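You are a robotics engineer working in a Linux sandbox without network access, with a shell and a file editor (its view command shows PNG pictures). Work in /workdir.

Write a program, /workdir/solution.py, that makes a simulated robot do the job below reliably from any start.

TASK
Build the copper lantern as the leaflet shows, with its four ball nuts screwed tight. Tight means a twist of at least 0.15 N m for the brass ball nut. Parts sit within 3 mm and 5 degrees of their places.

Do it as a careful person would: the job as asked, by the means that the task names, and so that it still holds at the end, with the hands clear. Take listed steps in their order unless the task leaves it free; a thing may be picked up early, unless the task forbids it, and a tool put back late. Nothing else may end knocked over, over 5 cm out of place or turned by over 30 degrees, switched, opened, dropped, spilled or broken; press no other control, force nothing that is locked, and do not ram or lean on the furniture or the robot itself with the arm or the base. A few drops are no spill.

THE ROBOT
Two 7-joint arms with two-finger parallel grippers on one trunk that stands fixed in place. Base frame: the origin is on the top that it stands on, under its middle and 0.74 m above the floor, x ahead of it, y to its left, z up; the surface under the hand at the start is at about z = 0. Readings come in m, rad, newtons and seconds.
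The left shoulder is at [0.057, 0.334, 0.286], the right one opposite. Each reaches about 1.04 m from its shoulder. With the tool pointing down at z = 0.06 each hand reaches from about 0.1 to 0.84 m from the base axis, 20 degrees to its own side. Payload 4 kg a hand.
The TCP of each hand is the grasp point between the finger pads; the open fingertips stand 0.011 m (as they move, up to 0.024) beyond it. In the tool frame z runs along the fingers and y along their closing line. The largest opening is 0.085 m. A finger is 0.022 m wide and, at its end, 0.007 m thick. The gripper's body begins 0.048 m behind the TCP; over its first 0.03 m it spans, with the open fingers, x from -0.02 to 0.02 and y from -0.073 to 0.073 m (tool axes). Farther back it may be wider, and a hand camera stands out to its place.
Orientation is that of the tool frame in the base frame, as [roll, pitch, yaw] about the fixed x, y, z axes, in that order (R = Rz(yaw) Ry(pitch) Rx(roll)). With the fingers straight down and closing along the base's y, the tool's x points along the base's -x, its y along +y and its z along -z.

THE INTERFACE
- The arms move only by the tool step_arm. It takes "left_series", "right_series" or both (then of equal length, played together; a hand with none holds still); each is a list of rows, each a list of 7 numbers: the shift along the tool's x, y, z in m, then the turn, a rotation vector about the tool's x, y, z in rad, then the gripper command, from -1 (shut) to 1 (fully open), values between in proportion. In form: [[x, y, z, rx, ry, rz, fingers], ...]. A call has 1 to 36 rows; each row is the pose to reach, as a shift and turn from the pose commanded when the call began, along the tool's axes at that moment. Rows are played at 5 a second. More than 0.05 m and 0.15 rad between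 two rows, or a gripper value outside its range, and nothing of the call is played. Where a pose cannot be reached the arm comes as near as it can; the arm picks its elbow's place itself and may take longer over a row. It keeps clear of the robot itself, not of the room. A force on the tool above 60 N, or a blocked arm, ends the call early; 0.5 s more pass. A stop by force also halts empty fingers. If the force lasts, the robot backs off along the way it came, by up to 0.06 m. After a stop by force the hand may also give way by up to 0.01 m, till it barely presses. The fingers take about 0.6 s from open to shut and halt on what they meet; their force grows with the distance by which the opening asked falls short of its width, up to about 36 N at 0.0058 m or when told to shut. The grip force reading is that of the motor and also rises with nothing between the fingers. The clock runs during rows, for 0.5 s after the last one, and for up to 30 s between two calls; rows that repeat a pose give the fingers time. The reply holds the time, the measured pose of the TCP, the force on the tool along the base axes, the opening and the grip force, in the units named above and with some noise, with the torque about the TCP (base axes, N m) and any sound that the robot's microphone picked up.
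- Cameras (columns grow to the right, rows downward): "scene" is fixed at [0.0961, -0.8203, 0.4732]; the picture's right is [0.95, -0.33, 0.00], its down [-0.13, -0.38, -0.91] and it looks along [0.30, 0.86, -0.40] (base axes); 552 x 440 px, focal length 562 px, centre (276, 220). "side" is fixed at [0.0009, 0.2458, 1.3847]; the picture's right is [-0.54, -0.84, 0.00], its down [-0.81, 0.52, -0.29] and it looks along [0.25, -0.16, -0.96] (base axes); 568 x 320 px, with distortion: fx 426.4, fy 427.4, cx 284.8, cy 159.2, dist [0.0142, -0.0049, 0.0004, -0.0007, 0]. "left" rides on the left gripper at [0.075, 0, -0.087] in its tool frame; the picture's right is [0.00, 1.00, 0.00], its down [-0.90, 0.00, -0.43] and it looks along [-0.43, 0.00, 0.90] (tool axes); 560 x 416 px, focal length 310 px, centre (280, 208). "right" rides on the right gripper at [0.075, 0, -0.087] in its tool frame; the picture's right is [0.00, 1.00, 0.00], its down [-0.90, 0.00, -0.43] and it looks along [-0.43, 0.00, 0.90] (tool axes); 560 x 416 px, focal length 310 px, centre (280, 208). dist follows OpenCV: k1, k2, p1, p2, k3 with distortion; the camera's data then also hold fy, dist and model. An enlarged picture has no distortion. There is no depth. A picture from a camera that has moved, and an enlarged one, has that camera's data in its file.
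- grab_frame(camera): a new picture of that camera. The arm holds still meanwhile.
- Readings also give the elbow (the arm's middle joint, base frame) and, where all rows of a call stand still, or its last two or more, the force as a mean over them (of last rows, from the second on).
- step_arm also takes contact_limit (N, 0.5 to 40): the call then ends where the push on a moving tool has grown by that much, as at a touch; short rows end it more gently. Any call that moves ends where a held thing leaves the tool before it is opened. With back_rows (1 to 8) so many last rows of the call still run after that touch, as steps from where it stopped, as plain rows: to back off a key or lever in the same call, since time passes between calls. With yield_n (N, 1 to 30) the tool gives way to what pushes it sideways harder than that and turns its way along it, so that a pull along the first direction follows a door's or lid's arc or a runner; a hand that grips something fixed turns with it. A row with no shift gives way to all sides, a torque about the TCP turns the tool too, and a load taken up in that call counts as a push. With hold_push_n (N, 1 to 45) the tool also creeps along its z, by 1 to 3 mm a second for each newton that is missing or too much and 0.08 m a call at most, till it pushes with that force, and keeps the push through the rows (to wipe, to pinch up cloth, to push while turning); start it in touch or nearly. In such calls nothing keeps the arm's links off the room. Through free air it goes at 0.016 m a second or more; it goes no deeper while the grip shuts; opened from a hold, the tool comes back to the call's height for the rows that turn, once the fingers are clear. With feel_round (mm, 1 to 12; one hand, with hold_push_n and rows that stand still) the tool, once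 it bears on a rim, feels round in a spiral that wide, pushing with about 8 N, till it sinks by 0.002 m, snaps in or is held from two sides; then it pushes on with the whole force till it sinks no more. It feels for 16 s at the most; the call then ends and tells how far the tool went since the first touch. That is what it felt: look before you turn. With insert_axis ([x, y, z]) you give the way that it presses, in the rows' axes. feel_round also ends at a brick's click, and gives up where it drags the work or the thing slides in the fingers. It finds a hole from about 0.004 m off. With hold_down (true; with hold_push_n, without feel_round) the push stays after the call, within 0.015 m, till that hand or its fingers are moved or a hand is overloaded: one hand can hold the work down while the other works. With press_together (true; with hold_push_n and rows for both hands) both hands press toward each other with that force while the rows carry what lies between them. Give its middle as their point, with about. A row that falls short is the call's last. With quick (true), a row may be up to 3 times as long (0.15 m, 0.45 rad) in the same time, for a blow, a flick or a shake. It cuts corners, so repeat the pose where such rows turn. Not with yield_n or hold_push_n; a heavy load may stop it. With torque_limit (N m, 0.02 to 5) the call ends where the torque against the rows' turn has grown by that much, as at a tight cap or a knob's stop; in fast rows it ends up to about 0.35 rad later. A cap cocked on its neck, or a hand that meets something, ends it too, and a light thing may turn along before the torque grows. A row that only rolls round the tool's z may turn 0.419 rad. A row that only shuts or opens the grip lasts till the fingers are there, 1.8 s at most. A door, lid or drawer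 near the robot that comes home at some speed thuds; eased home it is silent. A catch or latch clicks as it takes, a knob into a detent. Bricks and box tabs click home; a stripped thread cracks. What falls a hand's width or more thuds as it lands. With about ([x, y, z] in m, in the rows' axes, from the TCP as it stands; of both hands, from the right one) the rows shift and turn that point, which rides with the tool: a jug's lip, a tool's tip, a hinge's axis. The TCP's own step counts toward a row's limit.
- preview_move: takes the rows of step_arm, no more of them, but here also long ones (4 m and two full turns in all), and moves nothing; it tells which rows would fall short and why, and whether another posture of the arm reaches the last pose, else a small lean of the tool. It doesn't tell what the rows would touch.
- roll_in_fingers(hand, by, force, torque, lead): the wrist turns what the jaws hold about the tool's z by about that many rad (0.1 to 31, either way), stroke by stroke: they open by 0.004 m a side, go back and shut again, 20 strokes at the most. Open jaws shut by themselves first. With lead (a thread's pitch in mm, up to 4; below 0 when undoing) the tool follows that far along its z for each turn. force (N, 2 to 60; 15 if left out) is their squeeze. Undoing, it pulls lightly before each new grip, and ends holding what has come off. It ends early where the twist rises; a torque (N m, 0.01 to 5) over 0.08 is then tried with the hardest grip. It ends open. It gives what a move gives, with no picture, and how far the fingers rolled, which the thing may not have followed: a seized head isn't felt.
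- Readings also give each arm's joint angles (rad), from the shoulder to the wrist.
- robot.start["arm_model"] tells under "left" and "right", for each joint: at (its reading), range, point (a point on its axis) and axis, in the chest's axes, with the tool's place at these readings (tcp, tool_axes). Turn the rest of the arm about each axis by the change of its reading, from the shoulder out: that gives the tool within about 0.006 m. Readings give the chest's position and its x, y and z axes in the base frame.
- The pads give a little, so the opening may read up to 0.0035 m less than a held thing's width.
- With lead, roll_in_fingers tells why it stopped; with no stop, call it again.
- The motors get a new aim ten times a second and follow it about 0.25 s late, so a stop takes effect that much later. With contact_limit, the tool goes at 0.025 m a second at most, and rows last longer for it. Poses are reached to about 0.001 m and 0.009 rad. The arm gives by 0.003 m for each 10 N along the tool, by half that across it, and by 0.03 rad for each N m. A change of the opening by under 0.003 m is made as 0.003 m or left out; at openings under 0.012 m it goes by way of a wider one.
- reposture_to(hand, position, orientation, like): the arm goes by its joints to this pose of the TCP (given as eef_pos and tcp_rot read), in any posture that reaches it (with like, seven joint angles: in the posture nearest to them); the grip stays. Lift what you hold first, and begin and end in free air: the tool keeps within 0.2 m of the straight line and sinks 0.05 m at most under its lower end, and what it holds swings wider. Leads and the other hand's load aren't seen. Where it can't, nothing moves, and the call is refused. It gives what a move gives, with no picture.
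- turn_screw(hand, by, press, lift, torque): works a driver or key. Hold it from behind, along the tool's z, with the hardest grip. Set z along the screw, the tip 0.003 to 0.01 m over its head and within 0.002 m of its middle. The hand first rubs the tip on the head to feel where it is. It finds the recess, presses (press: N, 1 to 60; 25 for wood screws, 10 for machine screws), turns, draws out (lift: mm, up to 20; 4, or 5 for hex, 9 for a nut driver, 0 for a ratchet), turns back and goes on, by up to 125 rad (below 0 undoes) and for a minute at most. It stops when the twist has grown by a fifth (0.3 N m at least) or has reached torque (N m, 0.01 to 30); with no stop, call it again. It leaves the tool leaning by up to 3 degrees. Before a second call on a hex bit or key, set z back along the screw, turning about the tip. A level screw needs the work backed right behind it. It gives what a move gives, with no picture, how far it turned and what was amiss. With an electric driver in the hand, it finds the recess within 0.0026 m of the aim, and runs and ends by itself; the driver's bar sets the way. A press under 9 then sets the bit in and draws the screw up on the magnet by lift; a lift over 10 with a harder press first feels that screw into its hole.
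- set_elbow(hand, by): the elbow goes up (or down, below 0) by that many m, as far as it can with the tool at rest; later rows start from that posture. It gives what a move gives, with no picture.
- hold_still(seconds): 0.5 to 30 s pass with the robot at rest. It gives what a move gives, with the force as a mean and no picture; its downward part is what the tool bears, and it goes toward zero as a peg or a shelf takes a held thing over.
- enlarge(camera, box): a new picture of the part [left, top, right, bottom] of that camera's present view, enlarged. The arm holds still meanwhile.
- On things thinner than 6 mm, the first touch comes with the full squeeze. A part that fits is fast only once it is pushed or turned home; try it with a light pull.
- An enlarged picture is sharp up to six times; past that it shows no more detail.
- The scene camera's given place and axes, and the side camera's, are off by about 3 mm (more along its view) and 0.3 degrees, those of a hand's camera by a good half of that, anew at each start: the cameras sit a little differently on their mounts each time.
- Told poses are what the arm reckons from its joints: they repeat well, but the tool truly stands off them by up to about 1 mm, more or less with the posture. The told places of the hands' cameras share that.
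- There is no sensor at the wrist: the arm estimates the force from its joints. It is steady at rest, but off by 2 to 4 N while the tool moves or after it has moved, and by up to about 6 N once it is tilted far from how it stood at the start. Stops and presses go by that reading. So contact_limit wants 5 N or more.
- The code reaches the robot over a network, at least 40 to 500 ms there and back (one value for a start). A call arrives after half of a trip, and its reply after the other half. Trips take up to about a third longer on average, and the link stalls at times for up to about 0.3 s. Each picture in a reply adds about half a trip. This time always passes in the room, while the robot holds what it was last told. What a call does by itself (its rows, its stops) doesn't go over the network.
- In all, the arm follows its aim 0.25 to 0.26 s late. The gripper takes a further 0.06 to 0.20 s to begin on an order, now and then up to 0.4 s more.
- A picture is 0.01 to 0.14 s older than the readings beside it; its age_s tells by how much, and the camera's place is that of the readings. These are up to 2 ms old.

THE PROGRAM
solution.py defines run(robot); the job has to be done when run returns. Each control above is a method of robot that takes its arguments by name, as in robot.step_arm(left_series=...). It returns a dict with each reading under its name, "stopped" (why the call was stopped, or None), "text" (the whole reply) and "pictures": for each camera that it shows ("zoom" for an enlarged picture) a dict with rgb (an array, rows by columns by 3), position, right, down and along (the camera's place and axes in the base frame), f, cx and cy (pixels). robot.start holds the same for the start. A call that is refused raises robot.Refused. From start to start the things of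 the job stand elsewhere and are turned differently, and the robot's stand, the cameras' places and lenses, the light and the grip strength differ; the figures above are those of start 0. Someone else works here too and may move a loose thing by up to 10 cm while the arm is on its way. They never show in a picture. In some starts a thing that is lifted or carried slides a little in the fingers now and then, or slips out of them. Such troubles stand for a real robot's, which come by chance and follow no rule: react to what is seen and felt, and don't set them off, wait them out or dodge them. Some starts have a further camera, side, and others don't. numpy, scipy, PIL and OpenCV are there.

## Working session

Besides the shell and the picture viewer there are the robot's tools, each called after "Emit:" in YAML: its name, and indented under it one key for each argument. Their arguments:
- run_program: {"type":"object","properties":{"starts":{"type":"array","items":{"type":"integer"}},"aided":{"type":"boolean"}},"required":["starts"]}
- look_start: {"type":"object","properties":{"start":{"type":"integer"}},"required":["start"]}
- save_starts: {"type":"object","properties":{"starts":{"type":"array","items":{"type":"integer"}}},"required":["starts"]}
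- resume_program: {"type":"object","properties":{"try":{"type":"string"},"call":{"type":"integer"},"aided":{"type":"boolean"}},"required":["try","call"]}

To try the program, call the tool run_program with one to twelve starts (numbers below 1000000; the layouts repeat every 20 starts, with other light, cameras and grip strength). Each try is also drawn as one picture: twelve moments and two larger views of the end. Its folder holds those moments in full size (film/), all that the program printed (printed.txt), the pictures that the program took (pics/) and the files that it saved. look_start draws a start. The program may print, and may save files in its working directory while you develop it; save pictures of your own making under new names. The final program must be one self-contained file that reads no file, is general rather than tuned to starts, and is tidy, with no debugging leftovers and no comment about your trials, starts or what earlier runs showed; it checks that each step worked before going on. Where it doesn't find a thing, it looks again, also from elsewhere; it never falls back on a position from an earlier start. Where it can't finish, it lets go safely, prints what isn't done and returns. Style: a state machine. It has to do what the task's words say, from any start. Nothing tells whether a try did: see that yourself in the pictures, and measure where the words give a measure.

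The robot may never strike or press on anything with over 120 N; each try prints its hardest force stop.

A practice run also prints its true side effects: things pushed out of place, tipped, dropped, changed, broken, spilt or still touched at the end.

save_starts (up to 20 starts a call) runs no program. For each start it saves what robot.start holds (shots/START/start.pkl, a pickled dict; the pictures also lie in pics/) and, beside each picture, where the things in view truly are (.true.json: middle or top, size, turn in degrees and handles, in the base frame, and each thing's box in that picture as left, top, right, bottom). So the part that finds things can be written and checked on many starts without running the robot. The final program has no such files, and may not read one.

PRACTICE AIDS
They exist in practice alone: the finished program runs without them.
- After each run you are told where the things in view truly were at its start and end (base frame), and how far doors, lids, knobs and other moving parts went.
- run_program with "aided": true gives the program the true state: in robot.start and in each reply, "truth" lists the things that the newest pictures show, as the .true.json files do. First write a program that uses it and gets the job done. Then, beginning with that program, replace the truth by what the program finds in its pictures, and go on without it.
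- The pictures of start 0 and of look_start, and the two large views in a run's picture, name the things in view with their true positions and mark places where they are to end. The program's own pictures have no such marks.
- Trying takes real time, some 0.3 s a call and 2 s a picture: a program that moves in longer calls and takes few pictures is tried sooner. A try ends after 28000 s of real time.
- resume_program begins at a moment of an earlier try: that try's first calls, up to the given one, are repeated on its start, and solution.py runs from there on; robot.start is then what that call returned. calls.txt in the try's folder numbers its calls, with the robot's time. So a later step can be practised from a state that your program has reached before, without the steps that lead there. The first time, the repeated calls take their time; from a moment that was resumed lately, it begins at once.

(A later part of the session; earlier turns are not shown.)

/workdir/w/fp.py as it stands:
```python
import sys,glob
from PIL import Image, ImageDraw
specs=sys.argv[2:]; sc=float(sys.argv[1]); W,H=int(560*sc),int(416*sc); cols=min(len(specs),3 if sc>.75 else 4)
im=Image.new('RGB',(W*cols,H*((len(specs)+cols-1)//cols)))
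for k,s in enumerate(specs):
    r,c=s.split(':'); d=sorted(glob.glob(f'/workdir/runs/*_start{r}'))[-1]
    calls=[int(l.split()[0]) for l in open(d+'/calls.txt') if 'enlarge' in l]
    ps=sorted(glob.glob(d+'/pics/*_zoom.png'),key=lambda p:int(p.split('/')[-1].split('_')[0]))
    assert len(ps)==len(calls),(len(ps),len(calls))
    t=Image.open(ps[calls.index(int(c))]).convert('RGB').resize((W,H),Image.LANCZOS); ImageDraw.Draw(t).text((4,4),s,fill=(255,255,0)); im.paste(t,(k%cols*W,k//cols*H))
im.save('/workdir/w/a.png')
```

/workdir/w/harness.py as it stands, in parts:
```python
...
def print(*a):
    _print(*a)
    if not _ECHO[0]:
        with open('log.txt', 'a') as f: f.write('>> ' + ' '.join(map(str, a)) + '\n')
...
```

View /workdir/w/a.png

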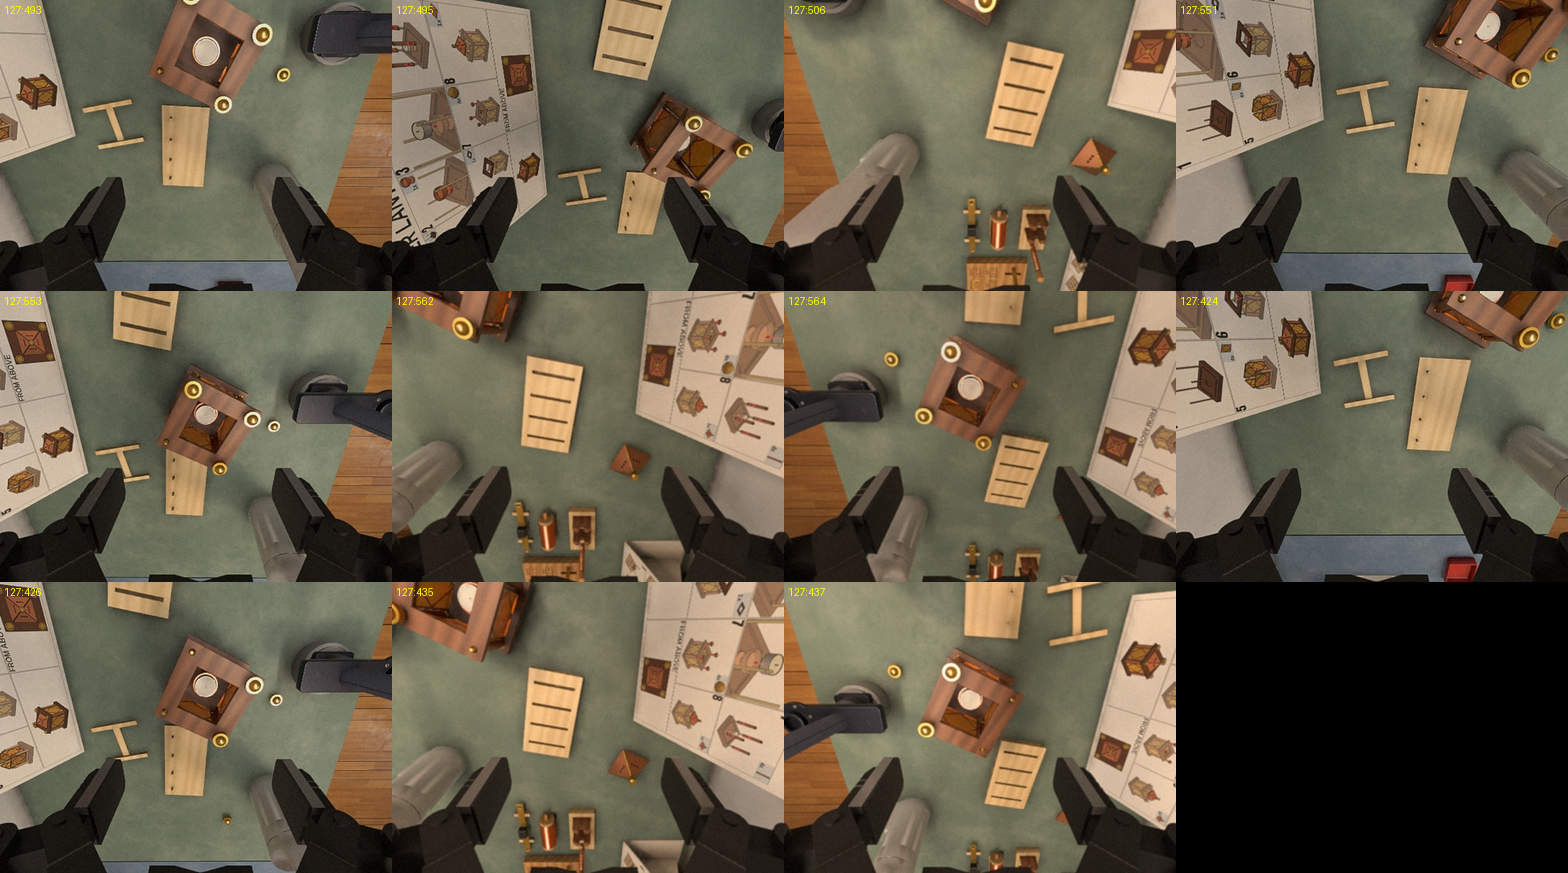

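Emit:
run_program:
  starts: [132,133,134,135,136,137,138,139,140,141,142,143]

```text
start 132: the program ran to its end; ended at 1674 s after 459 calls; force stops 0; side effects: none; picture: runs/027_start132/film.png
truly, at the start (base frame, m): lantern base middle [0.382, -0.125, 0.073], turned -39.0 degrees; copper candle holder middle [0.276, -0.534, 0.018], turned -95.0 degrees; white tea light middle [0.154, -0.225, 0.01], turned 69.0 degrees; copper post middle [0.352, 0.173, 0.06], turned -90.0 degrees; amber pane middle [0.333, -0.272, 0.061], turned 4.0 degrees; copper post middle [0.352, 0.121, 0.06], turned -90.0 degrees; amber pane middle [0.336, -0.319, 0.061], turned 4.0 degrees; copper post middle [0.352, 0.069, 0.06], turned -90.0 degrees; amber pane middle [0.339, -0.367, 0.061], turned 4.0 degrees; copper post middle [0.352, 0.017, 0.06], turned -90.0 degrees; amber pane middle [0.342, -0.415, 0.061], turned 4.0 degrees; walnut top frame middle [0.469, 0.062, 0.017], turned -82.0 degrees; copper pyramid roof middle [0.482, -0.336, 0.037], turned -82.0 degrees; brass ball nut middle [0.19, 0.066, 0.012], turned -121.0 degrees; brass ball nut middle [0.232, -0.227, 0.012], turned 158.0 degrees; brass ball nut middle [0.172, -0.125, 0.012], turned 150.0 degrees
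truly, at the end (base frame, m): lantern base middle [0.381, -0.125, 0.073], turned -40.0 degrees; copper candle holder middle [0.381, -0.125, 0.038], turned -90.0 degrees; white tea light middle [0.381, -0.125, 0.057], turned 75.0 degrees; copper post middle [0.388, -0.198, 0.076], turned -84.0 degrees; amber pane middle [0.414, -0.085, 0.069], turned -40.0 degrees; copper post middle [0.454, -0.119, 0.076], turned -85.0 degrees; amber pane middle [0.348, -0.165, 0.069], turned -40.0 degrees; copper post middle [0.374, -0.052, 0.076], turned -84.0 degrees; amber pane middle [0.341, -0.091, 0.069], turned 50.0 degrees; copper post middle [0.307, -0.131, 0.076], turned -84.0 degrees; amber pane middle [0.421, -0.158, 0.069], turned 50.0 degrees; walnut top frame middle [0.381, -0.125, 0.131], turned -40.0 degrees; copper pyramid roof middle [0.381, -0.125, 0.165], turned -40.0 degrees; brass ball nut middle [0.307, -0.131, 0.148], turned -149.0 degrees; brass ball nut middle [0.374, -0.052, 0.148], turned 134.0 degrees; brass ball nut middle [0.454, -0.118, 0.148], turned 50.0 degrees
The lantern is built.

start 133: the program ran to its end; ended at 1992 s after 581 calls; force stops 0; side effects: none; picture: runs/027_start133/film.png
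truly, at the start (base frame, m): lantern base middle [0.354, 0.053, 0.073], turned -178.0 degrees; copper candle holder middle [0.124, -0.182, 0.018], turned 101.0 degrees; white tea light middle [0.294, -0.391, 0.01], turned 128.0 degrees; copper post middle [0.305, 0.326, 0.06], turned -93.0 degrees; amber pane middle [0.383, -0.09, 0.061], turned -21.0 degrees; copper post middle [0.302, 0.274, 0.06], turned -93.0 degrees; amber pane middle [0.366, -0.135, 0.061], turned -21.0 degrees; copper post middle [0.299, 0.222, 0.06], turned -93.0 degrees; amber pane middle [0.349, -0.18, 0.061], turned -21.0 degrees; copper post middle [0.296, 0.17, 0.06], turned -93.0 degrees; amber pane middle [0.332, -0.225, 0.061], turned -21.0 degrees; walnut top frame middle [0.447, 0.214, 0.017], turned -88.0 degrees; copper pyramid roof middle [0.559, -0.322, 0.037], turned 29.0 degrees; brass ball nut middle [0.426, 0.42, 0.012], turned -138.0 degrees; brass ball nut middle [0.122, 0.266, 0.012], turned 129.0 degrees; brass ball nut middle [0.089, -0.043, 0.012], turned -70.0 degrees
truly, at the end (base frame, m): lantern base middle [0.354, 0.052, 0.073], turned -179.0 degrees; copper candle holder middle [0.355, 0.052, 0.038], turned 102.0 degrees; white tea light middle [0.355, 0.052, 0.057], turned 145.0 degrees; copper post middle [0.304, 0.0, 0.076], turned -89.0 degrees; amber pane middle [0.355, 0.0, 0.069], turned 1.0 degrees; copper post middle [0.407, 0.002, 0.076], turned -88.0 degrees; amber pane middle [0.302, 0.051, 0.069], turned -89.0 degrees; copper post middle [0.405, 0.105, 0.076], turned -88.0 degrees; amber pane middle [0.406, 0.053, 0.069], turned -89.0 degrees; copper post middle [0.301, 0.103, 0.076], turned -89.0 degrees; amber pane middle [0.353, 0.104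, 0.069], turned 1.0 degrees; walnut top frame middle [0.355, 0.052, 0.131], turned -89.0 degrees; copper pyramid roof middle [0.355, 0.053, 0.165], turned 1.0 degrees; brass ball nut middle [0.407, 0.002, 0.148], turned 150.0 degrees; brass ball nut middle [0.303, -0.001, 0.148], turned -143.0 degrees; brass ball nut middle [0.405, 0.105, 0.148], turned 91.0 degrees
GRASP: the tea light is not where it was
CHECK: the pane sits 2 mm off its place
CHECK: the pane sits 2 mm off its place
The lantern is built.

start 134: the program ran to its end; ended at 3278 s after 904 calls; force stops 0; side effects: none; picture: runs/027_start134/film.png
truly, at the start (base frame, m): lantern base middle [0.195, -0.168, 0.073], turned -78.0 degrees; copper candle holder middle [0.014, -0.209, 0.018], turned -90.0 degrees; white tea light middle [0.099, -0.456, 0.01], turned 131.0 degrees; copper post middle [0.256, 0.167, 0.06], turned -93.0 degrees; amber pane middle [0.232, -0.296, 0.061], turned 2.0 degrees; copper post middle [0.253, 0.115, 0.06], turned -93.0 degrees; amber pane middle [0.233, -0.344, 0.061], turned 2.0 degrees; copper post middle [0.251, 0.064, 0.06], turned -93.0 degrees; amber pane middle [0.235, -0.392, 0.061], turned 2.0 degrees; copper post middle [0.248, 0.012, 0.06], turned -93.0 degrees; amber pane middle [0.237, -0.44, 0.061], turned 2.0 degrees; walnut top frame middle [0.363, 0.055, 0.017], turned -91.0 degrees; copper pyramid roof middle [0.351, -0.252, 0.037], turned 176.0 degrees; brass ball nut middle [0.123, 0.16, 0.012], turned 22.0 degrees; brass ball nut middle [0.353, -0.103, 0.012], turned -168.0 degrees; brass ball nut middle [0.203, 0.019, 0.022], turned 35.0 degrees
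truly, at the end (base frame, m): lantern base middle [0.194, -0.169, 0.073], turned -78.0 degrees; copper candle holder middle [0.194, -0.169, 0.038], turned -94.0 degrees; copper post middle [0.256, -0.208, 0.076], turned -93.0 degrees; amber pane middle [0.183, -0.118, 0.069], turned 12.0 degrees; copper post middle [0.154, -0.23, 0.076], turned -18.0 degrees; amber pane middle [0.143, -0.18, 0.069], turned 102.0 degrees; copper post middle [0.234, -0.107, 0.076], turned -92.0 degrees; amber pane middle [0.204, -0.219, 0.069], turned 12.0 degrees; copper post middle [0.132, -0.129, 0.076], turned -93.0 degrees; amber pane middle [0.245, -0.158, 0.069], turned 102.0 degrees; walnut top frame middle [0.194, -0.169, 0.131], turned -168.0 degrees; copper pyramid roof middle [0.194, -0.169, 0.165], turned -168.0 degrees; brass ball nut middle [0.256, -0.208, 0.148], turned -12.0 degrees; brass ball nut middle [0.132, -0.129, 0.148], turned 154.0 degrees; brass ball nut middle [0.154, -0.23, 0.148], turned -1.0 degrees; brass ball nut middle [0.234, -0.107, 0.148], turned -27.0 degrees
SURVEY: left arm: the arm fell short
GRASP: the candle holder is not where it was
SURVEY: left arm: the arm fell short
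APPROACH: left arm: the arm fell short
SURVEY: left arm: the arm fell short
APPROACH: left arm: the arm fell short
SURVEY: left arm: the arm fell short
APPROACH: left arm: the arm fell short
SURVEY: left arm: the arm fell short
APPROACH: left arm: the arm fell short
SURVEY: left arm: the arm fell short
APPROACH: left arm: the arm fell short
SURVEY: left arm: the arm fell short
SURVEY: left arm: the arm fell short
SURVEY: left arm: the arm fell short
APPROACH: left arm: the arm fell short
SURVEY: left arm: the arm fell short
INSERT: the pane stopped 11 mm too high
The lantern is built.

start 135: the program ran to its end; ended at 1638 s after 472 calls; force stops 0; side effects: none; picture: runs/027_start135/film.png
truly, at the start (base frame, m): lantern base middle [0.243, -0.079, 0.073], turned -87.0 degrees; copper candle holder middle [0.503, -0.256, 0.018], turned 54.0 degrees; white tea light middle [0.593, -0.332, 0.01], turned 161.0 degrees; copper post middle [0.352, 0.273, 0.06], turned -90.0 degrees; amber pane middle [0.296, -0.242, 0.061], turned 11.0 degrees; copper post middle [0.352, 0.221, 0.06], turned -90.0 degrees; amber pane middle [0.305, -0.289, 0.061], turned 11.0 degrees; copper post middle [0.352, 0.169, 0.06], turned -90.0 degrees; amber pane middle [0.314, -0.336, 0.061], turned 11.0 degrees; copper post middle [0.352, 0.117, 0.06], turned -90.0 degrees; amber pane middle [0.323, -0.383, 0.061], turned 11.0 degrees; walnut top frame middle [0.494, 0.137, 0.017], turned -96.0 degrees; copper pyramid roof middle [0.492, -0.141, 0.037], turned 171.0 degrees; brass ball nut middle [0.13, 0.105, 0.012], turned -70.0 degrees; brass ball nut middle [0.186, 0.26, 0.012], turned -40.0 degrees; brass ball nut middle [0.417, 0.299, 0.012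], turned 45.0 degrees
truly, at the end (base frame, m): lantern base middle [0.242, -0.079, 0.073], turned -87.0 degrees; copper candle holder middle [0.242, -0.079, 0.038], turned 57.0 degrees; white tea light middle [0.242, -0.079, 0.057], turned 165.0 degrees; copper post middle [0.187, -0.029, 0.076], turned -86.0 degrees; amber pane middle [0.294, -0.076, 0.069], turned 93.0 degrees; copper post middle [0.193, -0.133, 0.076], turned -87.0 degrees; amber pane middle [0.19, -0.082, 0.069], turned 93.0 degrees; copper post middle [0.292, -0.023, 0.076], turned -80.0 degrees; amber pane middle [0.244, -0.131, 0.069], turned 3.0 degrees; copper post middle [0.296, -0.127, 0.076], turned -87.0 degrees; amber pane middle [0.239, -0.027, 0.069], turned 3.0 degrees; walnut top frame middle [0.242, -0.078, 0.131], turned -87.0 degrees; copper pyramid roof middle [0.243, -0.078, 0.165], turned -177.0 degrees; brass ball nut middle [0.297, -0.128, 0.148], turned -98.0 degrees; brass ball nut middle [0.187, -0.029, 0.148], turned -69.0 degrees; brass ball nut middle [0.291, -0.024, 0.148], turned -15.0 degrees
LIFT: the post has slid by 29 mm
The lantern is built.

start 136: the program ran to its end; ended at 1630 s after 463 calls; force stops 0; side effects: none; picture: runs/027_start136/film.png
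truly, at the start (base frame, m): lantern base middle [0.335, -0.028, 0.073], turned 133.0 degrees; copper candle holder middle [0.535, -0.38, 0.018], turned -153.0 degrees; white tea light middle [0.33, -0.433, 0.01], turned -90.0 degrees; copper post middle [0.337, 0.283, 0.06], turned -88.0 degrees; amber pane middle [0.28, -0.209, 0.061], turned 15.0 degrees; copper post middle [0.339, 0.231, 0.06], turned -88.0 degrees; amber pane middle [0.292, -0.255, 0.061], turned 15.0 degrees; copper post middle [0.34, 0.179, 0.06], turned -88.0 degrees; amber pane middle [0.304, -0.301, 0.061], turned 15.0 degrees; copper post middle [0.342, 0.127, 0.06], turned -88.0 degrees; amber pane middle [0.317, -0.347, 0.061], turned 15.0 degrees; walnut top frame middle [0.468, 0.157, 0.017], turned -87.0 degrees; copper pyramid roof middle [0.495, -0.215, 0.037], turned 48.0 degrees; brass ball nut middle [0.527, 0.261, 0.012], turned 49.0 degrees; brass ball nut middle [0.277, 0.159, 0.022], turned 75.0 degrees; brass ball nut middle [0.507, -0.055, 0.012], turned -113.0 degrees
truly, at the end (base frame, m): lantern base middle [0.334, -0.027, 0.073], turned 133.0 degrees; copper candle holder middle [0.335, -0.027, 0.038], turned -164.0 degrees; white tea light middle [0.335, -0.028, 0.057], turned -93.0 degrees; copper post middle [0.408, -0.029, 0.076], turned -93.0 degrees; amber pane middle [0.373, 0.008, 0.069], turned -47.0 degrees; copper post middle [0.332, -0.101, 0.076], turned -93.0 degrees; amber pane middle [0.296, -0.062, 0.069], turned -47.0 degrees; copper post middle [0.262, -0.024, 0.076], turned -92.0 degrees; amber pane middle [0.299, 0.011, 0.069], turned 43.0 degrees; copper post middle [0.338, 0.046, 0.076], turned -92.0 degrees; amber pane middle [0.37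, -0.065, 0.069], turned 43.0 degrees; walnut top frame middle [0.335, -0.026, 0.131], turned -47.0 degrees; copper pyramid roof middle [0.334, -0.026, 0.165], turned 42.0 degrees; brass ball nut middle [0.261, -0.024, 0.148], turned 80.0 degrees; brass ball nut middle [0.331, -0.1, 0.148], turned 47.0 degrees; brass ball nut middle [0.338, 0.046, 0.148], turned -146.0 degrees
The lantern is built.

start 137: the program ran to its end; ended at 1622 s after 469 calls; force stops 0; side effects: none; picture: runs/027_start137/film.png
truly, at the start (base frame, m): lantern base middle [0.286, -0.023, 0.073], turned -34.0 degrees; copper candle holder middle [0.511, -0.362, 0.018], turned -76.0 degrees; white tea light middle [0.424, -0.379, 0.01], turned -95.0 degrees; copper post middle [0.257, 0.277, 0.06], turned -93.0 degrees; amber pane middle [0.292, -0.214, 0.061], turned 8.0 degrees; copper post middle [0.255, 0.225, 0.06], turned -93.0 degrees; amber pane middle [0.298, -0.262, 0.061], turned 8.0 degrees; copper post middle [0.252, 0.173, 0.06], turned -93.0 degrees; amber pane middle [0.305, -0.309, 0.061], turned 8.0 degrees; copper post middle [0.25, 0.122, 0.06], turned -93.0 degrees; amber pane middle [0.311, -0.357, 0.061], turned 8.0 degrees; walnut top frame middle [0.484, 0.173, 0.017], turned -87.0 degrees; copper pyramid roof middle [0.501, -0.182, 0.037], turned 21.0 degrees; brass ball nut middle [0.373, 0.183, 0.012], turned 140.0 degrees; brass ball nut middle [0.463, 0.308, 0.012], turned 169.0 degrees; brass ball nut middle [0.475, -0.05, 0.012], turned -77.0 degrees
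truly, at the end (base frame, m): lantern base middle [0.286, -0.022, 0.073], turned -35.0 degrees; copper candle holder middle [0.286, -0.023, 0.038], turned -80.0 degrees; white tea light middle [0.287, -0.023, 0.057], turned -84.0 degrees; copper post middle [0.358, -0.009, 0.076], turned -94.0 degrees; amber pane middle [0.243, 0.008, 0.069], turned 55.0 degrees; copper post middle [0.298, -0.094, 0.076], turned -96.0 degrees; amber pane middle [0.328, -0.052, 0.069], turned 55.0 degrees; copper post middle [0.273, 0.051, 0.076], turned -95.0 degrees; amber pane middle [0.256, -0.065, 0.069], turned -35.0 degrees; copper post middle [0.214, -0.035, 0.076], turned -95.0 degrees; amber pane middle [0.316, 0.02, 0.069], turned -35.0 degrees; walnut top frame middle [0.286, -0.022, 0.131], turned -125.0 degrees; copper pyramid roof middle [0.286, -0.022, 0.165], turned 55.0 degrees; brass ball nut middle [0.358, -0.01, 0.148], turned 61.0 degrees; brass ball nut middle [0.213, -0.035, 0.148], turned 75.0 degrees; brass ball nut middle [0.298, -0.095, 0.148], turned -115.0 degrees
The lantern is built.

start 138: the program ran to its end; ended at 1753 s after 484 calls; force stops 0; side effects: none; picture: runs/027_start138/film.png
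truly, at the start (base frame, m): lantern base middle [0.398, -0.018, 0.073], turned 170.0 degrees; copper candle holder middle [0.48, -0.148, 0.018], turned -179.0 degrees; white tea light middle [0.578, -0.368, 0.01], turned -148.0 degrees; copper post middle [0.352, 0.273, 0.06], turned -90.0 degrees; amber pane middle [0.342, -0.247, 0.061], turned 20.0 degrees; copper post middle [0.352, 0.221, 0.06], turned -90.0 degrees; amber pane middle [0.358, -0.292, 0.061], turned 20.0 degrees; copper post middle [0.352, 0.169, 0.06], turned -90.0 degrees; amber pane middle [0.375, -0.337, 0.061], turned 20.0 degrees; copper post middle [0.352, 0.117, 0.06], turned -90.0 degrees; amber pane middle [0.391, -0.382, 0.061], turned 20.0 degrees; walnut top frame middle [0.47, 0.159, 0.017], turned -96.0 degrees; copper pyramid roof middle [0.196, -0.149, 0.037], turned -102.0 degrees; brass ball nut middle [0.1, 0.156, 0.012], turned -26.0 degrees; brass ball nut middle [0.237, 0.339, 0.012], turned 156.0 degrees; brass ball nut middle [0.134, 0.051, 0.012], turned -6.0 degrees
truly, at the end (base frame, m): lantern base middle [0.399, -0.018, 0.073], turned 169.0 degrees; copper candle holder middle [0.399, -0.018, 0.038], turned -174.0 degrees; white tea light middle [0.399, -0.018, 0.057], turned -158.0 degrees; copper post middle [0.339, -0.06, 0.076], turned -85.0 degrees; amber pane middle [0.348, -0.009, 0.069], turned 80.0 degrees; copper post middle [0.357, 0.042, 0.076], turned -86.0 degrees; amber pane middle [0.45, -0.028, 0.069], turned 79.0 degrees; copper post middle [0.44, -0.079, 0.076], turned -85.0 degrees; amber pane middle [0.389, -0.069, 0.069], turned -11.0 degrees; copper post middle [0.459, 0.023, 0.076], turned -86.0 degrees; amber pane middle [0.408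, 0.033, 0.069], turned -11.0 degrees; walnut top frame middle [0.399, -0.019, 0.131], turned -101.0 degrees; copper pyramid roof middle [0.4, -0.018, 0.165], turned -100.0 degrees; brass ball nut middle [0.357, 0.043, 0.148], turned -47.0 degrees; brass ball nut middle [0.46, 0.023, 0.148], turned -42.0 degrees; brass ball nut middle [0.338, -0.059, 0.148], turned -154.0 degrees
The lantern is built.

start 139: the program ran to its end; ended at 1708 s after 481 calls; force stops 0; side effects: none; picture: runs/027_start139/film.png
truly, at the start (base frame, m): lantern base middle [0.325, 0.094, 0.073], turned -90.0 degrees; copper candle holder middle [0.461, -0.187, 0.018], turned 80.0 degrees; white tea light middle [0.217, -0.276, 0.01], turned 179.0 degrees; copper post middle [0.356, 0.365, 0.06], turned -92.0 degrees; amber pane middle [0.275, -0.056, 0.061], turned -27.0 degrees; copper post middle [0.353, 0.313, 0.06], turned -92.0 degrees; amber pane middle [0.253, -0.098, 0.061], turned -27.0 degrees; copper post middle [0.351, 0.261, 0.06], turned -92.0 degrees; amber pane middle [0.231, -0.141, 0.061], turned -27.0 degrees; copper post middle [0.349, 0.209, 0.06], turned -92.0 degrees; amber pane middle [0.209, -0.183, 0.061], turned -27.0 degrees; walnut top frame middle [0.466, 0.247, 0.017], turned -89.0 degrees; copper pyramid roof middle [0.513, -0.308, 0.037], turned 102.0 degrees; brass ball nut middle [0.149, 0.225, 0.012], turned 72.0 degrees; brass ball nut middle [0.43, 0.438, 0.012], turned -13.0 degrees; brass ball nut middle [0.433, 0.039, 0.012], turned -165.0 degrees
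truly, at the end (base frame, m): lantern base middle [0.325, 0.094, 0.073], turned -90.0 degrees; copper candle holder middle [0.325, 0.094, 0.038], turned 80.0 degrees; white tea light middle [0.324, 0.093, 0.057], turned 179.0 degrees; copper post middle [0.376, 0.042, 0.076], turned -89.0 degrees; amber pane middle [0.324, 0.042, 0.069], turned 0.0 degrees; copper post middle [0.377, 0.146, 0.076], turned -89.0 degrees; amber pane middle [0.325, 0.146, 0.069], turned 0.0 degrees; copper post middle [0.272, 0.043, 0.076], turned -90.0 degrees; amber pane middle [0.273, 0.094, 0.069], turned -90.0 degrees; copper post middle [0.273, 0.146, 0.076], turned -90.0 degrees; amber pane middle [0.377, 0.093, 0.069], turned -90.0 degrees; walnut top frame middle [0.325, 0.093, 0.131], turned -90.0 degrees; copper pyramid roof middle [0.325, 0.094, 0.165], turned 90.0 degrees; brass ball nut middle [0.377, 0.042, 0.148], turned 83.0 degrees; brass ball nut middle [0.377, 0.146, 0.148], turned -74.0 degrees; brass ball nut middle [0.273, 0.146, 0.148], turned 177.0 degrees
The lantern is built.

start 140: the program ran to its end; ended at 1751 s after 477 calls; force stops 0; side effects: none; picture: runs/027_start140/film.png
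truly, at the start (base frame, m): lantern base middle [0.329, 0.056, 0.073], turned 99.0 degrees; copper candle holder middle [0.145, -0.097, 0.018], turned -161.0 degrees; white tea light middle [0.454, -0.17, 0.01], turned -106.0 degrees; copper post middle [0.315, 0.357, 0.06], turned -74.0 degrees; amber pane middle [0.323, -0.072, 0.061], turned 5.0 degrees; copper post middle [0.329, 0.307, 0.06], turned -74.0 degrees; amber pane middle [0.327, -0.12, 0.061], turned 5.0 degrees; copper post middle [0.344, 0.257, 0.06], turned -74.0 degrees; amber pane middle [0.331, -0.167, 0.061], turned 5.0 degrees; copper post middle [0.359, 0.207, 0.06], turned -74.0 degrees; amber pane middle [0.335, -0.215, 0.061], turned 5.0 degrees; walnut top frame middle [0.483, 0.249, 0.017], turned -92.0 degrees; copper pyramid roof middle [0.362, -0.366, 0.037], turned -163.0 degrees; brass ball nut middle [0.173, 0.088, 0.012], turned 20.0 degrees; brass ball nut middle [0.369, 0.425, 0.012], turned -49.0 degrees; brass ball nut middle [0.152, 0.288, 0.012], turned -127.0 degrees
truly, at the end (base frame, m): lantern base middle [0.329, 0.056, 0.073], turned 98.0 degrees; copper candle holder middle [0.33, 0.056, 0.038], turned -167.0 degrees; white tea light middle [0.33, 0.057, 0.057], turned -109.0 degrees; copper post middle [0.284, -0.002, 0.076], turned -67.0 degrees; amber pane middle [0.322, 0.108, 0.069], turned 8.0 degrees; copper post middle [0.373, 0.115, 0.076], turned -67.0 degrees; amber pane middle [0.336, 0.005, 0.069], turned 8.0 degrees; copper post middle [0.388, 0.012, 0.076], turned -67.0 degrees; amber pane middle [0.278, 0.049, 0.069], turned -82.0 degrees; copper post middle [0.271, 0.101, 0.076], turned -67.0 degrees; amber pane middle [0.381, 0.063,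 0.069], turned -82.0 degrees; walnut top frame middle [0.329, 0.056, 0.131], turned -83.0 degrees; copper pyramid roof middle [0.329, 0.057, 0.165], turned -172.0 degrees; brass ball nut middle [0.373, 0.115, 0.148], turned -17.0 degrees; brass ball nut middle [0.285, -0.003, 0.148], turned -121.0 degrees; brass ball nut middle [0.388, 0.012, 0.148], turned -105.0 degrees
The lantern is built.

start 141: the program ran to its end; ended at 2043 s after 517 calls; force stops 0; side effects: none; picture: runs/027_start141/film.png
truly, at the start (base frame, m): lantern base middle [0.155, -0.127, 0.073], turned 122.0 degrees; copper candle holder middle [0.456, -0.067, 0.018], turned -139.0 degrees; white tea light middle [0.386, -0.597, 0.01], turned -180.0 degrees; copper post middle [0.35, 0.145, 0.06], turned -87.0 degrees; amber pane middle [0.271, -0.29, 0.061], turned 17.0 degrees; copper post middle [0.353, 0.093, 0.06], turned -87.0 degrees; amber pane middle [0.284, -0.336, 0.061], turned 17.0 degrees; copper post middle [0.356, 0.041, 0.06], turned -87.0 degrees; amber pane middle [0.298, -0.382, 0.061], turned 17.0 degrees; copper post middle [0.359, -0.011, 0.06], turned -87.0 degrees; amber pane middle [0.312, -0.428, 0.061], turned 17.0 degrees; walnut top frame middle [0.483, 0.074, 0.017], turned -104.0 degrees; copper pyramid roof middle [0.462, -0.422, 0.037], turned 152.0 degrees; brass ball nut middle [0.319, -0.189, 0.012], turned -15.0 degrees; brass ball nut middle [0.14, 0.189, 0.012], turned -176.0 degrees; brass ball nut middle [0.201, 0.216, 0.012], turned 40.0 degrees
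truly, at the end (base frame, m): lantern base middle [0.154, -0.127, 0.073], turned 122.0 degrees; copper candle holder middle [0.154, -0.127, 0.038], turned -136.0 degrees; white tea light middle [0.154, -0.127, 0.057], turned -177.0 degrees; copper post middle [0.171, -0.056, 0.076], turned -88.0 degrees; amber pane middle [0.11, -0.155, 0.069], turned -58.0 degrees; copper post middle [0.082, -0.11, 0.076], turned -88.0 degrees; amber pane middle [0.181, -0.171, 0.069], turned 32.0 degrees; copper post middle [0.226, -0.143, 0.076], turned -88.0 degrees; amber pane middle [0.198, -0.099, 0.069], turned -58.0 degrees; copper post middle [0.137, -0.198, 0.076], turned -73.0 degrees; amber pane middle [0.127, -0.082, 0.069], turned 32.0 degrees; walnut top frame middle [0.154, -0.127, 0.131], turned -148.0 degrees; copper pyramid roof middle [0.154, -0.127, 0.165], turned 122.0 degrees; brass ball nut middle [0.082, -0.11, 0.148], turned -43.0 degrees; brass ball nut middle [0.137, -0.199, 0.148], turned 151.0 degrees; brass ball nut middle [0.226, -0.143, 0.148], turned 13.0 degrees
The lantern is built.

start 142: the program ran to its end; ended at 1872 s after 520 calls; force stops 0; side effects: none; picture: runs/027_start142/film.png
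truly, at the start (base frame, m): lantern base middle [0.379, 0.06, 0.073], turned -91.0 degrees; copper candle holder middle [0.485, -0.175, 0.018], turned 124.0 degrees; white tea light middle [0.291, -0.357, 0.01], turned 109.0 degrees; copper post middle [0.373, 0.392, 0.06], turned -92.0 degrees; amber pane middle [0.212, 0.001, 0.061], turned 4.0 degrees; copper post middle [0.372, 0.34, 0.06], turned -92.0 degrees; amber pane middle [0.216, -0.047, 0.061], turned 4.0 degrees; copper post middle [0.37, 0.288, 0.06], turned -92.0 degrees; amber pane middle [0.219, -0.095, 0.061], turned 4.0 degrees; copper post middle [0.369, 0.236, 0.06], turned -92.0 degrees; amber pane middle [0.223, -0.142, 0.061], turned 4.0 degrees; walnut top frame middle [0.476, 0.268, 0.017], turned -89.0 degrees; copper pyramid roof middle [0.486, -0.374, 0.037], turned -120.0 degrees; brass ball nut middle [0.297, 0.304, 0.022], turned 110.0 degrees; brass ball nut middle [0.493, 0.416, 0.012], turned 169.0 degrees; brass ball nut middle [0.17, 0.331, 0.012], turned 25.0 degrees
truly, at the end (base frame, m): lantern base middle [0.38, 0.06, 0.073], turned -91.0 degrees; copper candle holder middle [0.38, 0.059, 0.038], turned 123.0 degrees; white tea light middle [0.38, 0.06, 0.057], turned 108.0 degrees; copper post middle [0.431, 0.007, 0.076], turned -89.0 degrees; amber pane middle [0.379, 0.008, 0.069], turned -1.0 degrees; copper post middle [0.329, 0.113, 0.076], turned -89.0 degrees; amber pane middle [0.381, 0.112, 0.069], turned -1.0 degrees; copper post middle [0.433, 0.111, 0.076], turned -91.0 degrees; amber pane middle [0.432, 0.059, 0.069], turned 89.0 degrees; copper post middle [0.327, 0.009, 0.076], turned -91.0 degrees; amber pane middle [0.328, 0.061, 0.069], turned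 89.0 degrees; walnut top frame middle [0.38, 0.061, 0.131], turned -91.0 degrees; copper pyramid roof middle [0.38, 0.06, 0.165], turned -91.0 degrees; brass ball nut middle [0.329, 0.113, 0.148], turned 82.0 degrees; brass ball nut middle [0.433, 0.111, 0.148], turned 106.0 degrees; brass ball nut middle [0.431, 0.007, 0.148], turned 40.0 degrees
INSERT: the pane stopped 7 mm too high
The lantern is built.

start 143: the program ran to its end; ended at 2573 s after 911 calls; force stops 0; side effects: none; picture: runs/027_start143/film.png
truly, at the start (base frame, m): lantern base middle [0.262, -0.222, 0.073], turned -91.0 degrees; copper candle holder middle [0.423, -0.663, 0.018], turned -8.0 degrees; white tea light middle [0.539, -0.62, 0.01], turned -50.0 degrees; copper post middle [0.294, 0.055, 0.06], turned -97.0 degrees; amber pane middle [0.248, -0.354, 0.061], turned 7.0 degrees; copper post middle [0.287, 0.003, 0.06], turned -97.0 degrees; amber pane middle [0.253, -0.401, 0.061], turned 7.0 degrees; copper post middle [0.281, -0.049, 0.06], turned -97.0 degrees; amber pane middle [0.259, -0.449, 0.061], turned 7.0 degrees; copper post middle [0.274, -0.1, 0.06], turned -97.0 degrees; amber pane middle [0.264, -0.496, 0.061], turned 7.0 degrees; walnut top frame middle [0.41, -0.003, 0.017], turned -96.0 degrees; copper pyramid roof middle [0.428, -0.519, 0.037], turned 157.0 degrees; brass ball nut middle [0.097, -0.254, 0.012], turned 146.0 degrees; brass ball nut middle [0.202, -0.093, 0.022], turned -89.0 degrees; brass ball nut middle [0.155, -0.248, 0.012], turned -90.0 degrees
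truly, at the end (base frame, m): lantern base middle [0.262, -0.222, 0.073], turned -91.0 degrees; copper candle holder middle [0.263, -0.222, 0.038], turned -53.0 degrees; white tea light middle [0.263, -0.222, 0.057], turned -51.0 degrees; copper post middle [0.315, -0.171, 0.076], turned -91.0 degrees; amber pane middle [0.261, -0.274, 0.069], turned -1.0 degrees; copper post middle [0.212, -0.169, 0.076], turned -91.0 degrees; amber pane middle [0.236, -0.355, 0.066], turned 0.0 degrees; copper post middle [0.209, -0.273, 0.076], turned -91.0 degrees; amber pane middle [0.237, -0.383, 0.061], turned 0.0 degrees; copper post middle [0.313, -0.274, 0.076], turned -91.0 degrees; amber pane middle [0.263, -0.17, 0.069], turned -1.0 degrees; walnut top frame middle [0.41, -0.003, 0.017], turned -96.0 degrees; copper pyramid roof middle [0.428, -0.519, 0.037], turned 157.0 degrees; brass ball nut middle [0.097, -0.254, 0.012], turned 146.0 degrees; brass ball nut middle [0.202, -0.093, 0.022], turned -89.0 degrees; brass ball nut middle [0.155, -0.248, 0.012], turned -90.0 degrees
LIFT: right arm: stopped in row 11 (right hand): the held thing left the tool; the commanded pose is now the measured one
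CHOOSE: neither arm can move the pane
CHOOSE: neither arm can move the pane
CHOOSE: neither arm can move the pane
APPROACH: the hand met something on its way down
APPROACH: the hand met something on its way down
CHOOSE: neither arm can move the pane
CHOOSE: no pane was found
APPROACH: the pane is not where it was
APPROACH: the hand met something on its way down
APPROACH: the hand met something on its way down
CHOOSE: no pane was found
APPROACH: the hand met something on its way down
APPROACH: the hand met something on its way down
APPROACH: the hand met something on its way down
APPROACH: the hand met something on its way down
APPROACH: the hand met something on its way down
APPROACH: the hand met something on its way down
APPROACH: the hand met something on its way down
APPROACH: the hand met something on its way down
APPROACH: the hand met something on its way down
APPROACH: the hand met something on its way down
APPROACH: the hand met something on its way down
APPROACH: the hand met something on its way down
Not done: 2 x pane, 1 x top frame, 4 x ball nut, 1 x roof
```

```bash
cd /workdir; python3 - <<'E'
for s in (134,143):
    L=[l.split() for l in open(f'runs/027_start{s}/calls.txt')]
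    seq=''.join({'step_arm':'s','enlarge':'E','preview_move':'P','roll_in_fingers':'R','reposture_to':'T','hold_still':'h','set_elbow':'b'}.get(l[3],'?') for l in L)
    print(s)
    idx=[0]+[i for i,c in enumerate(seq) if c=='P' and seq[i-1]!='P']
    for a,b in list(zip(idx,idx[1:]+[len(seq)]))[:19]: print('  ',L[a][0],L[a][1],seq[a:b])
E
```

```text
134
   1 2.5 ssThThsEsEsEsEssEsEsEsEsEsEsEsEsEsThsEsEsEsEssssEssEsEssEssEsEsEsEsEs
   70 228.2 PsssEsssEsssEsEsEsEssEsEsEsEsEssssEsEsEsEssEsEsEsEsEs
   123 399.5 PssEsEsEsEsThsEsEsEsEsEssThssEsEsEsEssEsEsEsEsEs
   171 564.2 PsssEsEsEsEsThsEsEsEsEsEsssEsEsEsEssssEsEsEsEsEs
   219 726.1 PsssEssEssEsEssEsEsEsEsEsThsssEsEsEsEssEsEsEsEsEs
   268 887.5 PsssEssEsEsEssEsEsEsEsEssssEsEsEsEssEsEsEsEsEs
   314 1043.6 PssEsEsEsEsThsEsEsEsEsEsThsssEsEsEsEssEsEsEsEsEssssEsEsEsEssEsEsEsEsEssssEsEsEsEssEsEsEsEsEs
   406 1369.1 PssEsEsEsEsThsEsEsEsEsEsThsssEsEsEsEssEsEsEsEsEs
   454 1531.1 PsssEsssEsssEsEEssEssEsssEEs
   482 1596.1 PsEsssEssEssEsssssssss
   504 1663.8 PsEsssEsssEsEEsssEssEsssEE
   530 1720.5 PsEsssEsssEsEEsssssEsssEE
   555 1774.4 PsEsssEsssEsEEsssssEsssEE
   580 1824.1 PsEsssEssEsEEsssssEsssEE
   604 1875.1 PsEsssEssEsEEsssssEsssEE
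   628 1926.6 PsEsssEssEsEEsssEssEsssEEs
   654 1982.4 PsEsssEsssEsEEsssEssEsssEE
   680 2037.0 PsEsssEssEsEEssEssssEEsssEssEsssEE
   714 2109.4 PsEsssEsssEsEEsssEssEsssEEs
143
   1 2.9 ssThThsEsEssEsEssEsEsEsEsEsEsEsEsEssThsEsEsEsEs
   48 152.9 PssEsssEsssEsEEsssEssEsssEE
   75 211.2 PssEsssEsssEsEEsssEssEsssEEsTh
   105 280.8 PsEsssEssEsEEssssEsssEE
   128 333.4 PsEsssEssEsEEssssEsssEEs
   152 389.0 PsEsssEsssEsEEsssssEsssEEsTh
   180 458.1 PsEsssEsssEsEEsssssEsssEEss
   207 522.5 PssEsssEsssEsssEEsssEssEsssEE
   236 598.1 PsssEsssEssssssssEsEssEssEssssEsEsEsEsEssEsEsEsEssEsEsEsEsEssEsEsEsEssEsEsEsEsEssEsEsEsEssEsEsEsEsE
   335 877.4 PsEsssssEsEsEsEssEsEsEsEsE
   361 952.2 PsEsssssEsEsEsEssEsEsEsEsEsThsEsEsEsEssEsEsEsEsE
   409 1089.8 PsEsssEssEsEEssEssEsssEEssEsEsEsEsThsEsEsEsEsEssEsEsEsEsTh
   467 1251.3 PsEssEsEssEsEssEsEsEsEsE
   491 1315.7 PsEsssssEsEsEsEssEsEsEsEsE
   517 1389.5 PsEsssssEsEsEsEsssEsEsEsEsEsssEsEsEsEssEsEsEsEsEsEsEsEsssEsEsEsEsssEsEsEsEssEsEsEsEsE
   602 1666.3 PsEsssssEsEsEsEssEsEsEsEsE
   628 1741.5 PsEsssssEssEsEsEsssEsEsEsEsE
   656 1820.9 PsEsssssEssEsEsEssEsEsEsEsE
   683 1898.7 PsEsssssEsEsEsEssEsEsEsEsE
```

View /workdir/runs/027_start134/film.png

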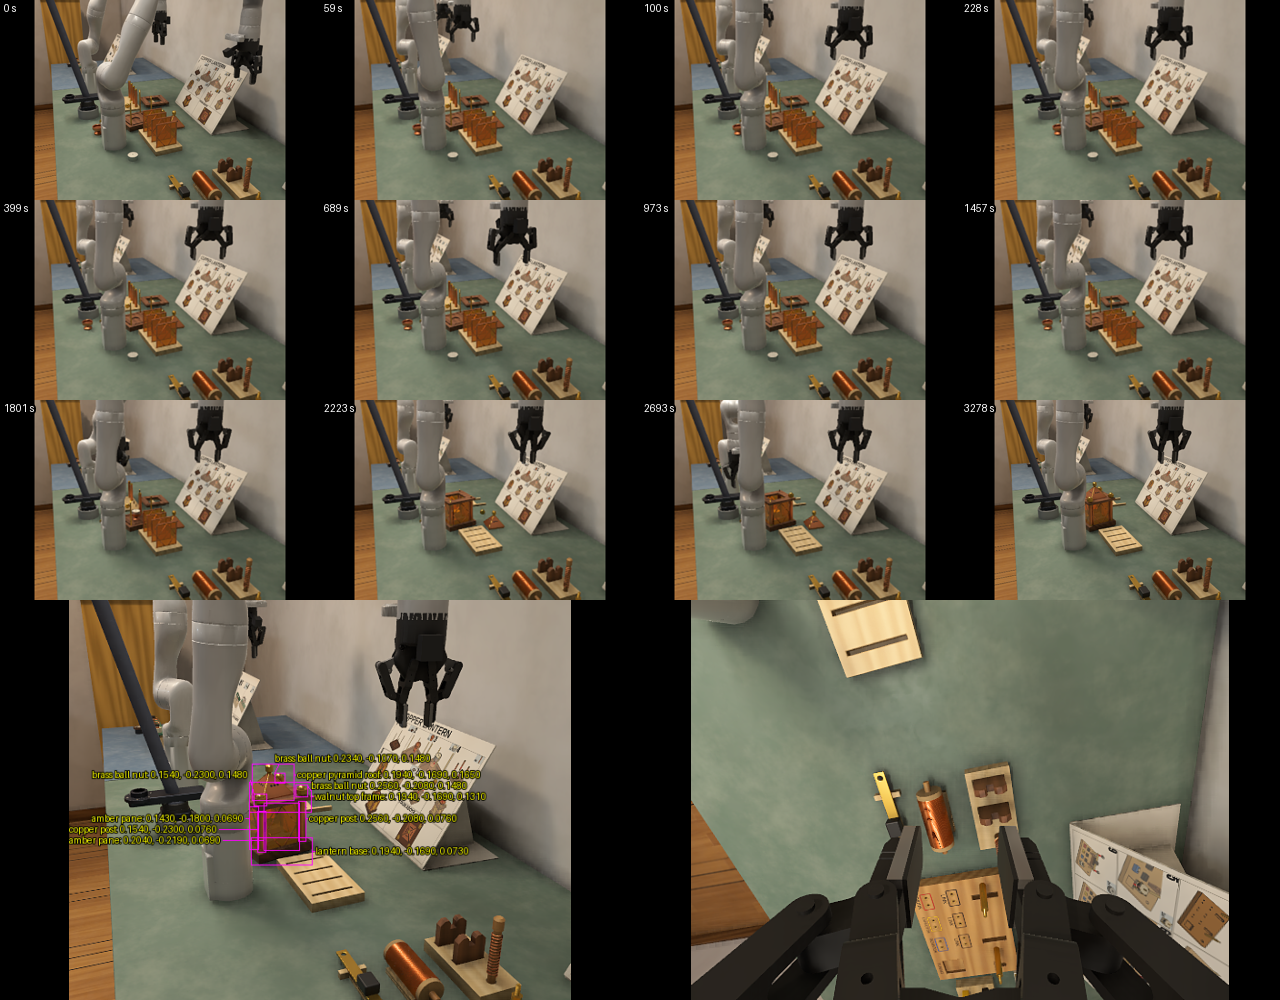

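View /workdir/runs/027_start143/film.png

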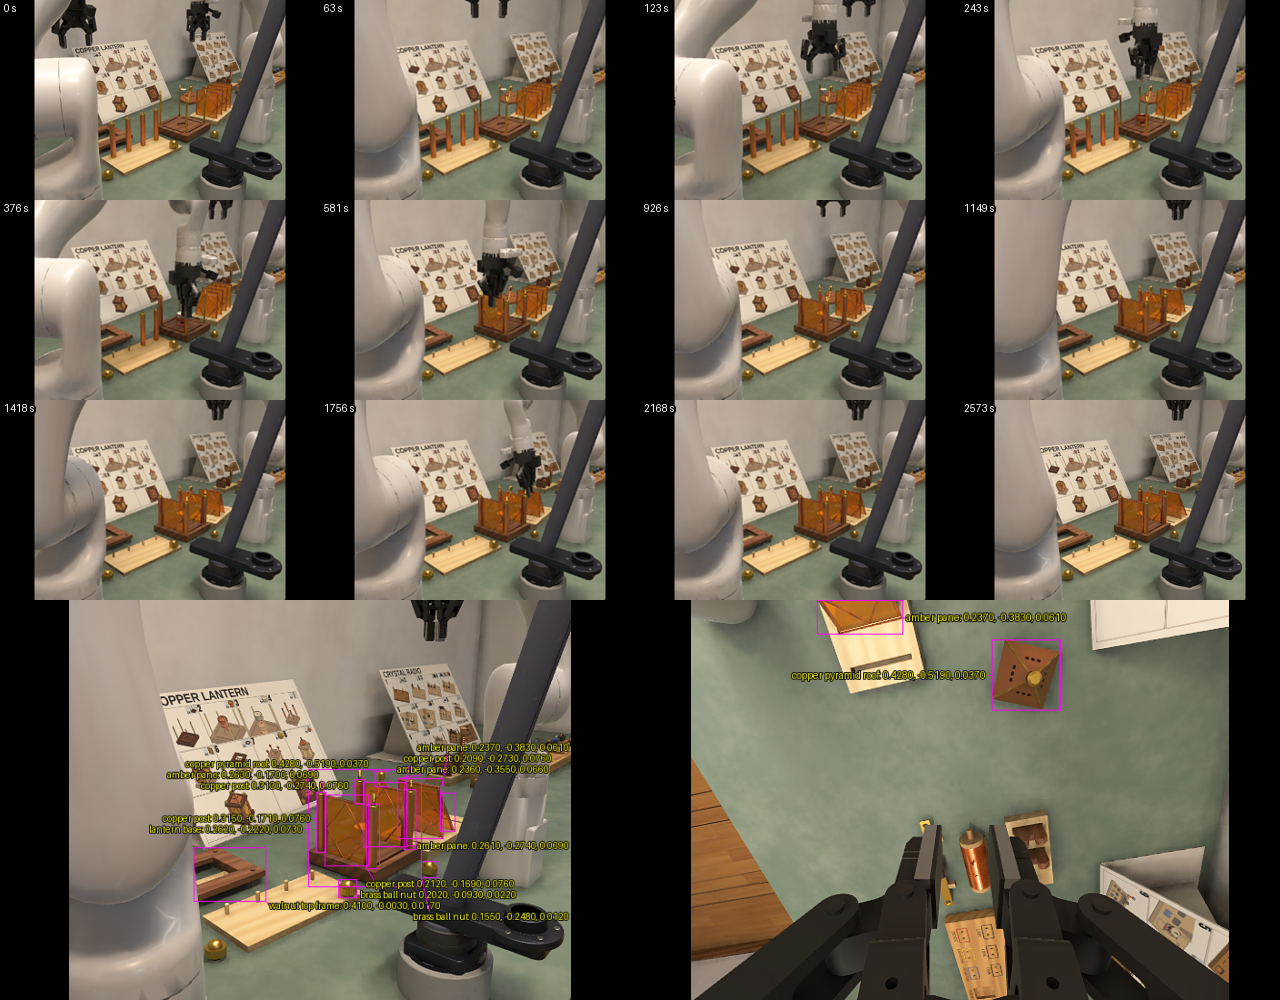

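```bash
cd /workdir; python3 w/fp.py 0.7 143:240 143:244 143:254 143:257 143:260 143:337 143:363 143:493 143:519 143:604 143:630 143:685 2>&1 | tail -1; grep enlarge runs/027_start143/calls.txt | awk '{print $1}' | tr '\n' ' ' | cut -c 300-900
```

```text
ValueError: 254 is not in list
68 270 272 274 277 279 281 283 286 288 290 292 294 297 299 301 303 306 308 310 312 314 317 319 321 323 326 328 330 332 334 337 343 345 347 349 352 354 356 358 360 363 369 371 373 375 378 380 382 384 386 391 393 395 397 400 402 404 406 408 411 415 418 420 421 424 427 431 432 435 437 439 441 446 448 450 452 454 457 459 461 463 469 472 474 477 479 482 484 486 488 490 493 499 501 503 505 508 510 512 514 516 519 525 527 529 531 535 537 539 541 543 547 549 551 553 556 558 560 562 564 566 568 570 574 576 578 580 584 586 588 590 593 595 597 599 601 604 610 612 614 616 619 621 623 625 627 630 636 639 64
```

```bash
cd /workdir; python3 w/fp.py 0.7 143:240 143:244 143:337 143:363 143:411 143:469 143:493 143:519 143:604 143:630 143:461 143:463 2>&1 | tail -1
```

```text
(no output)
```

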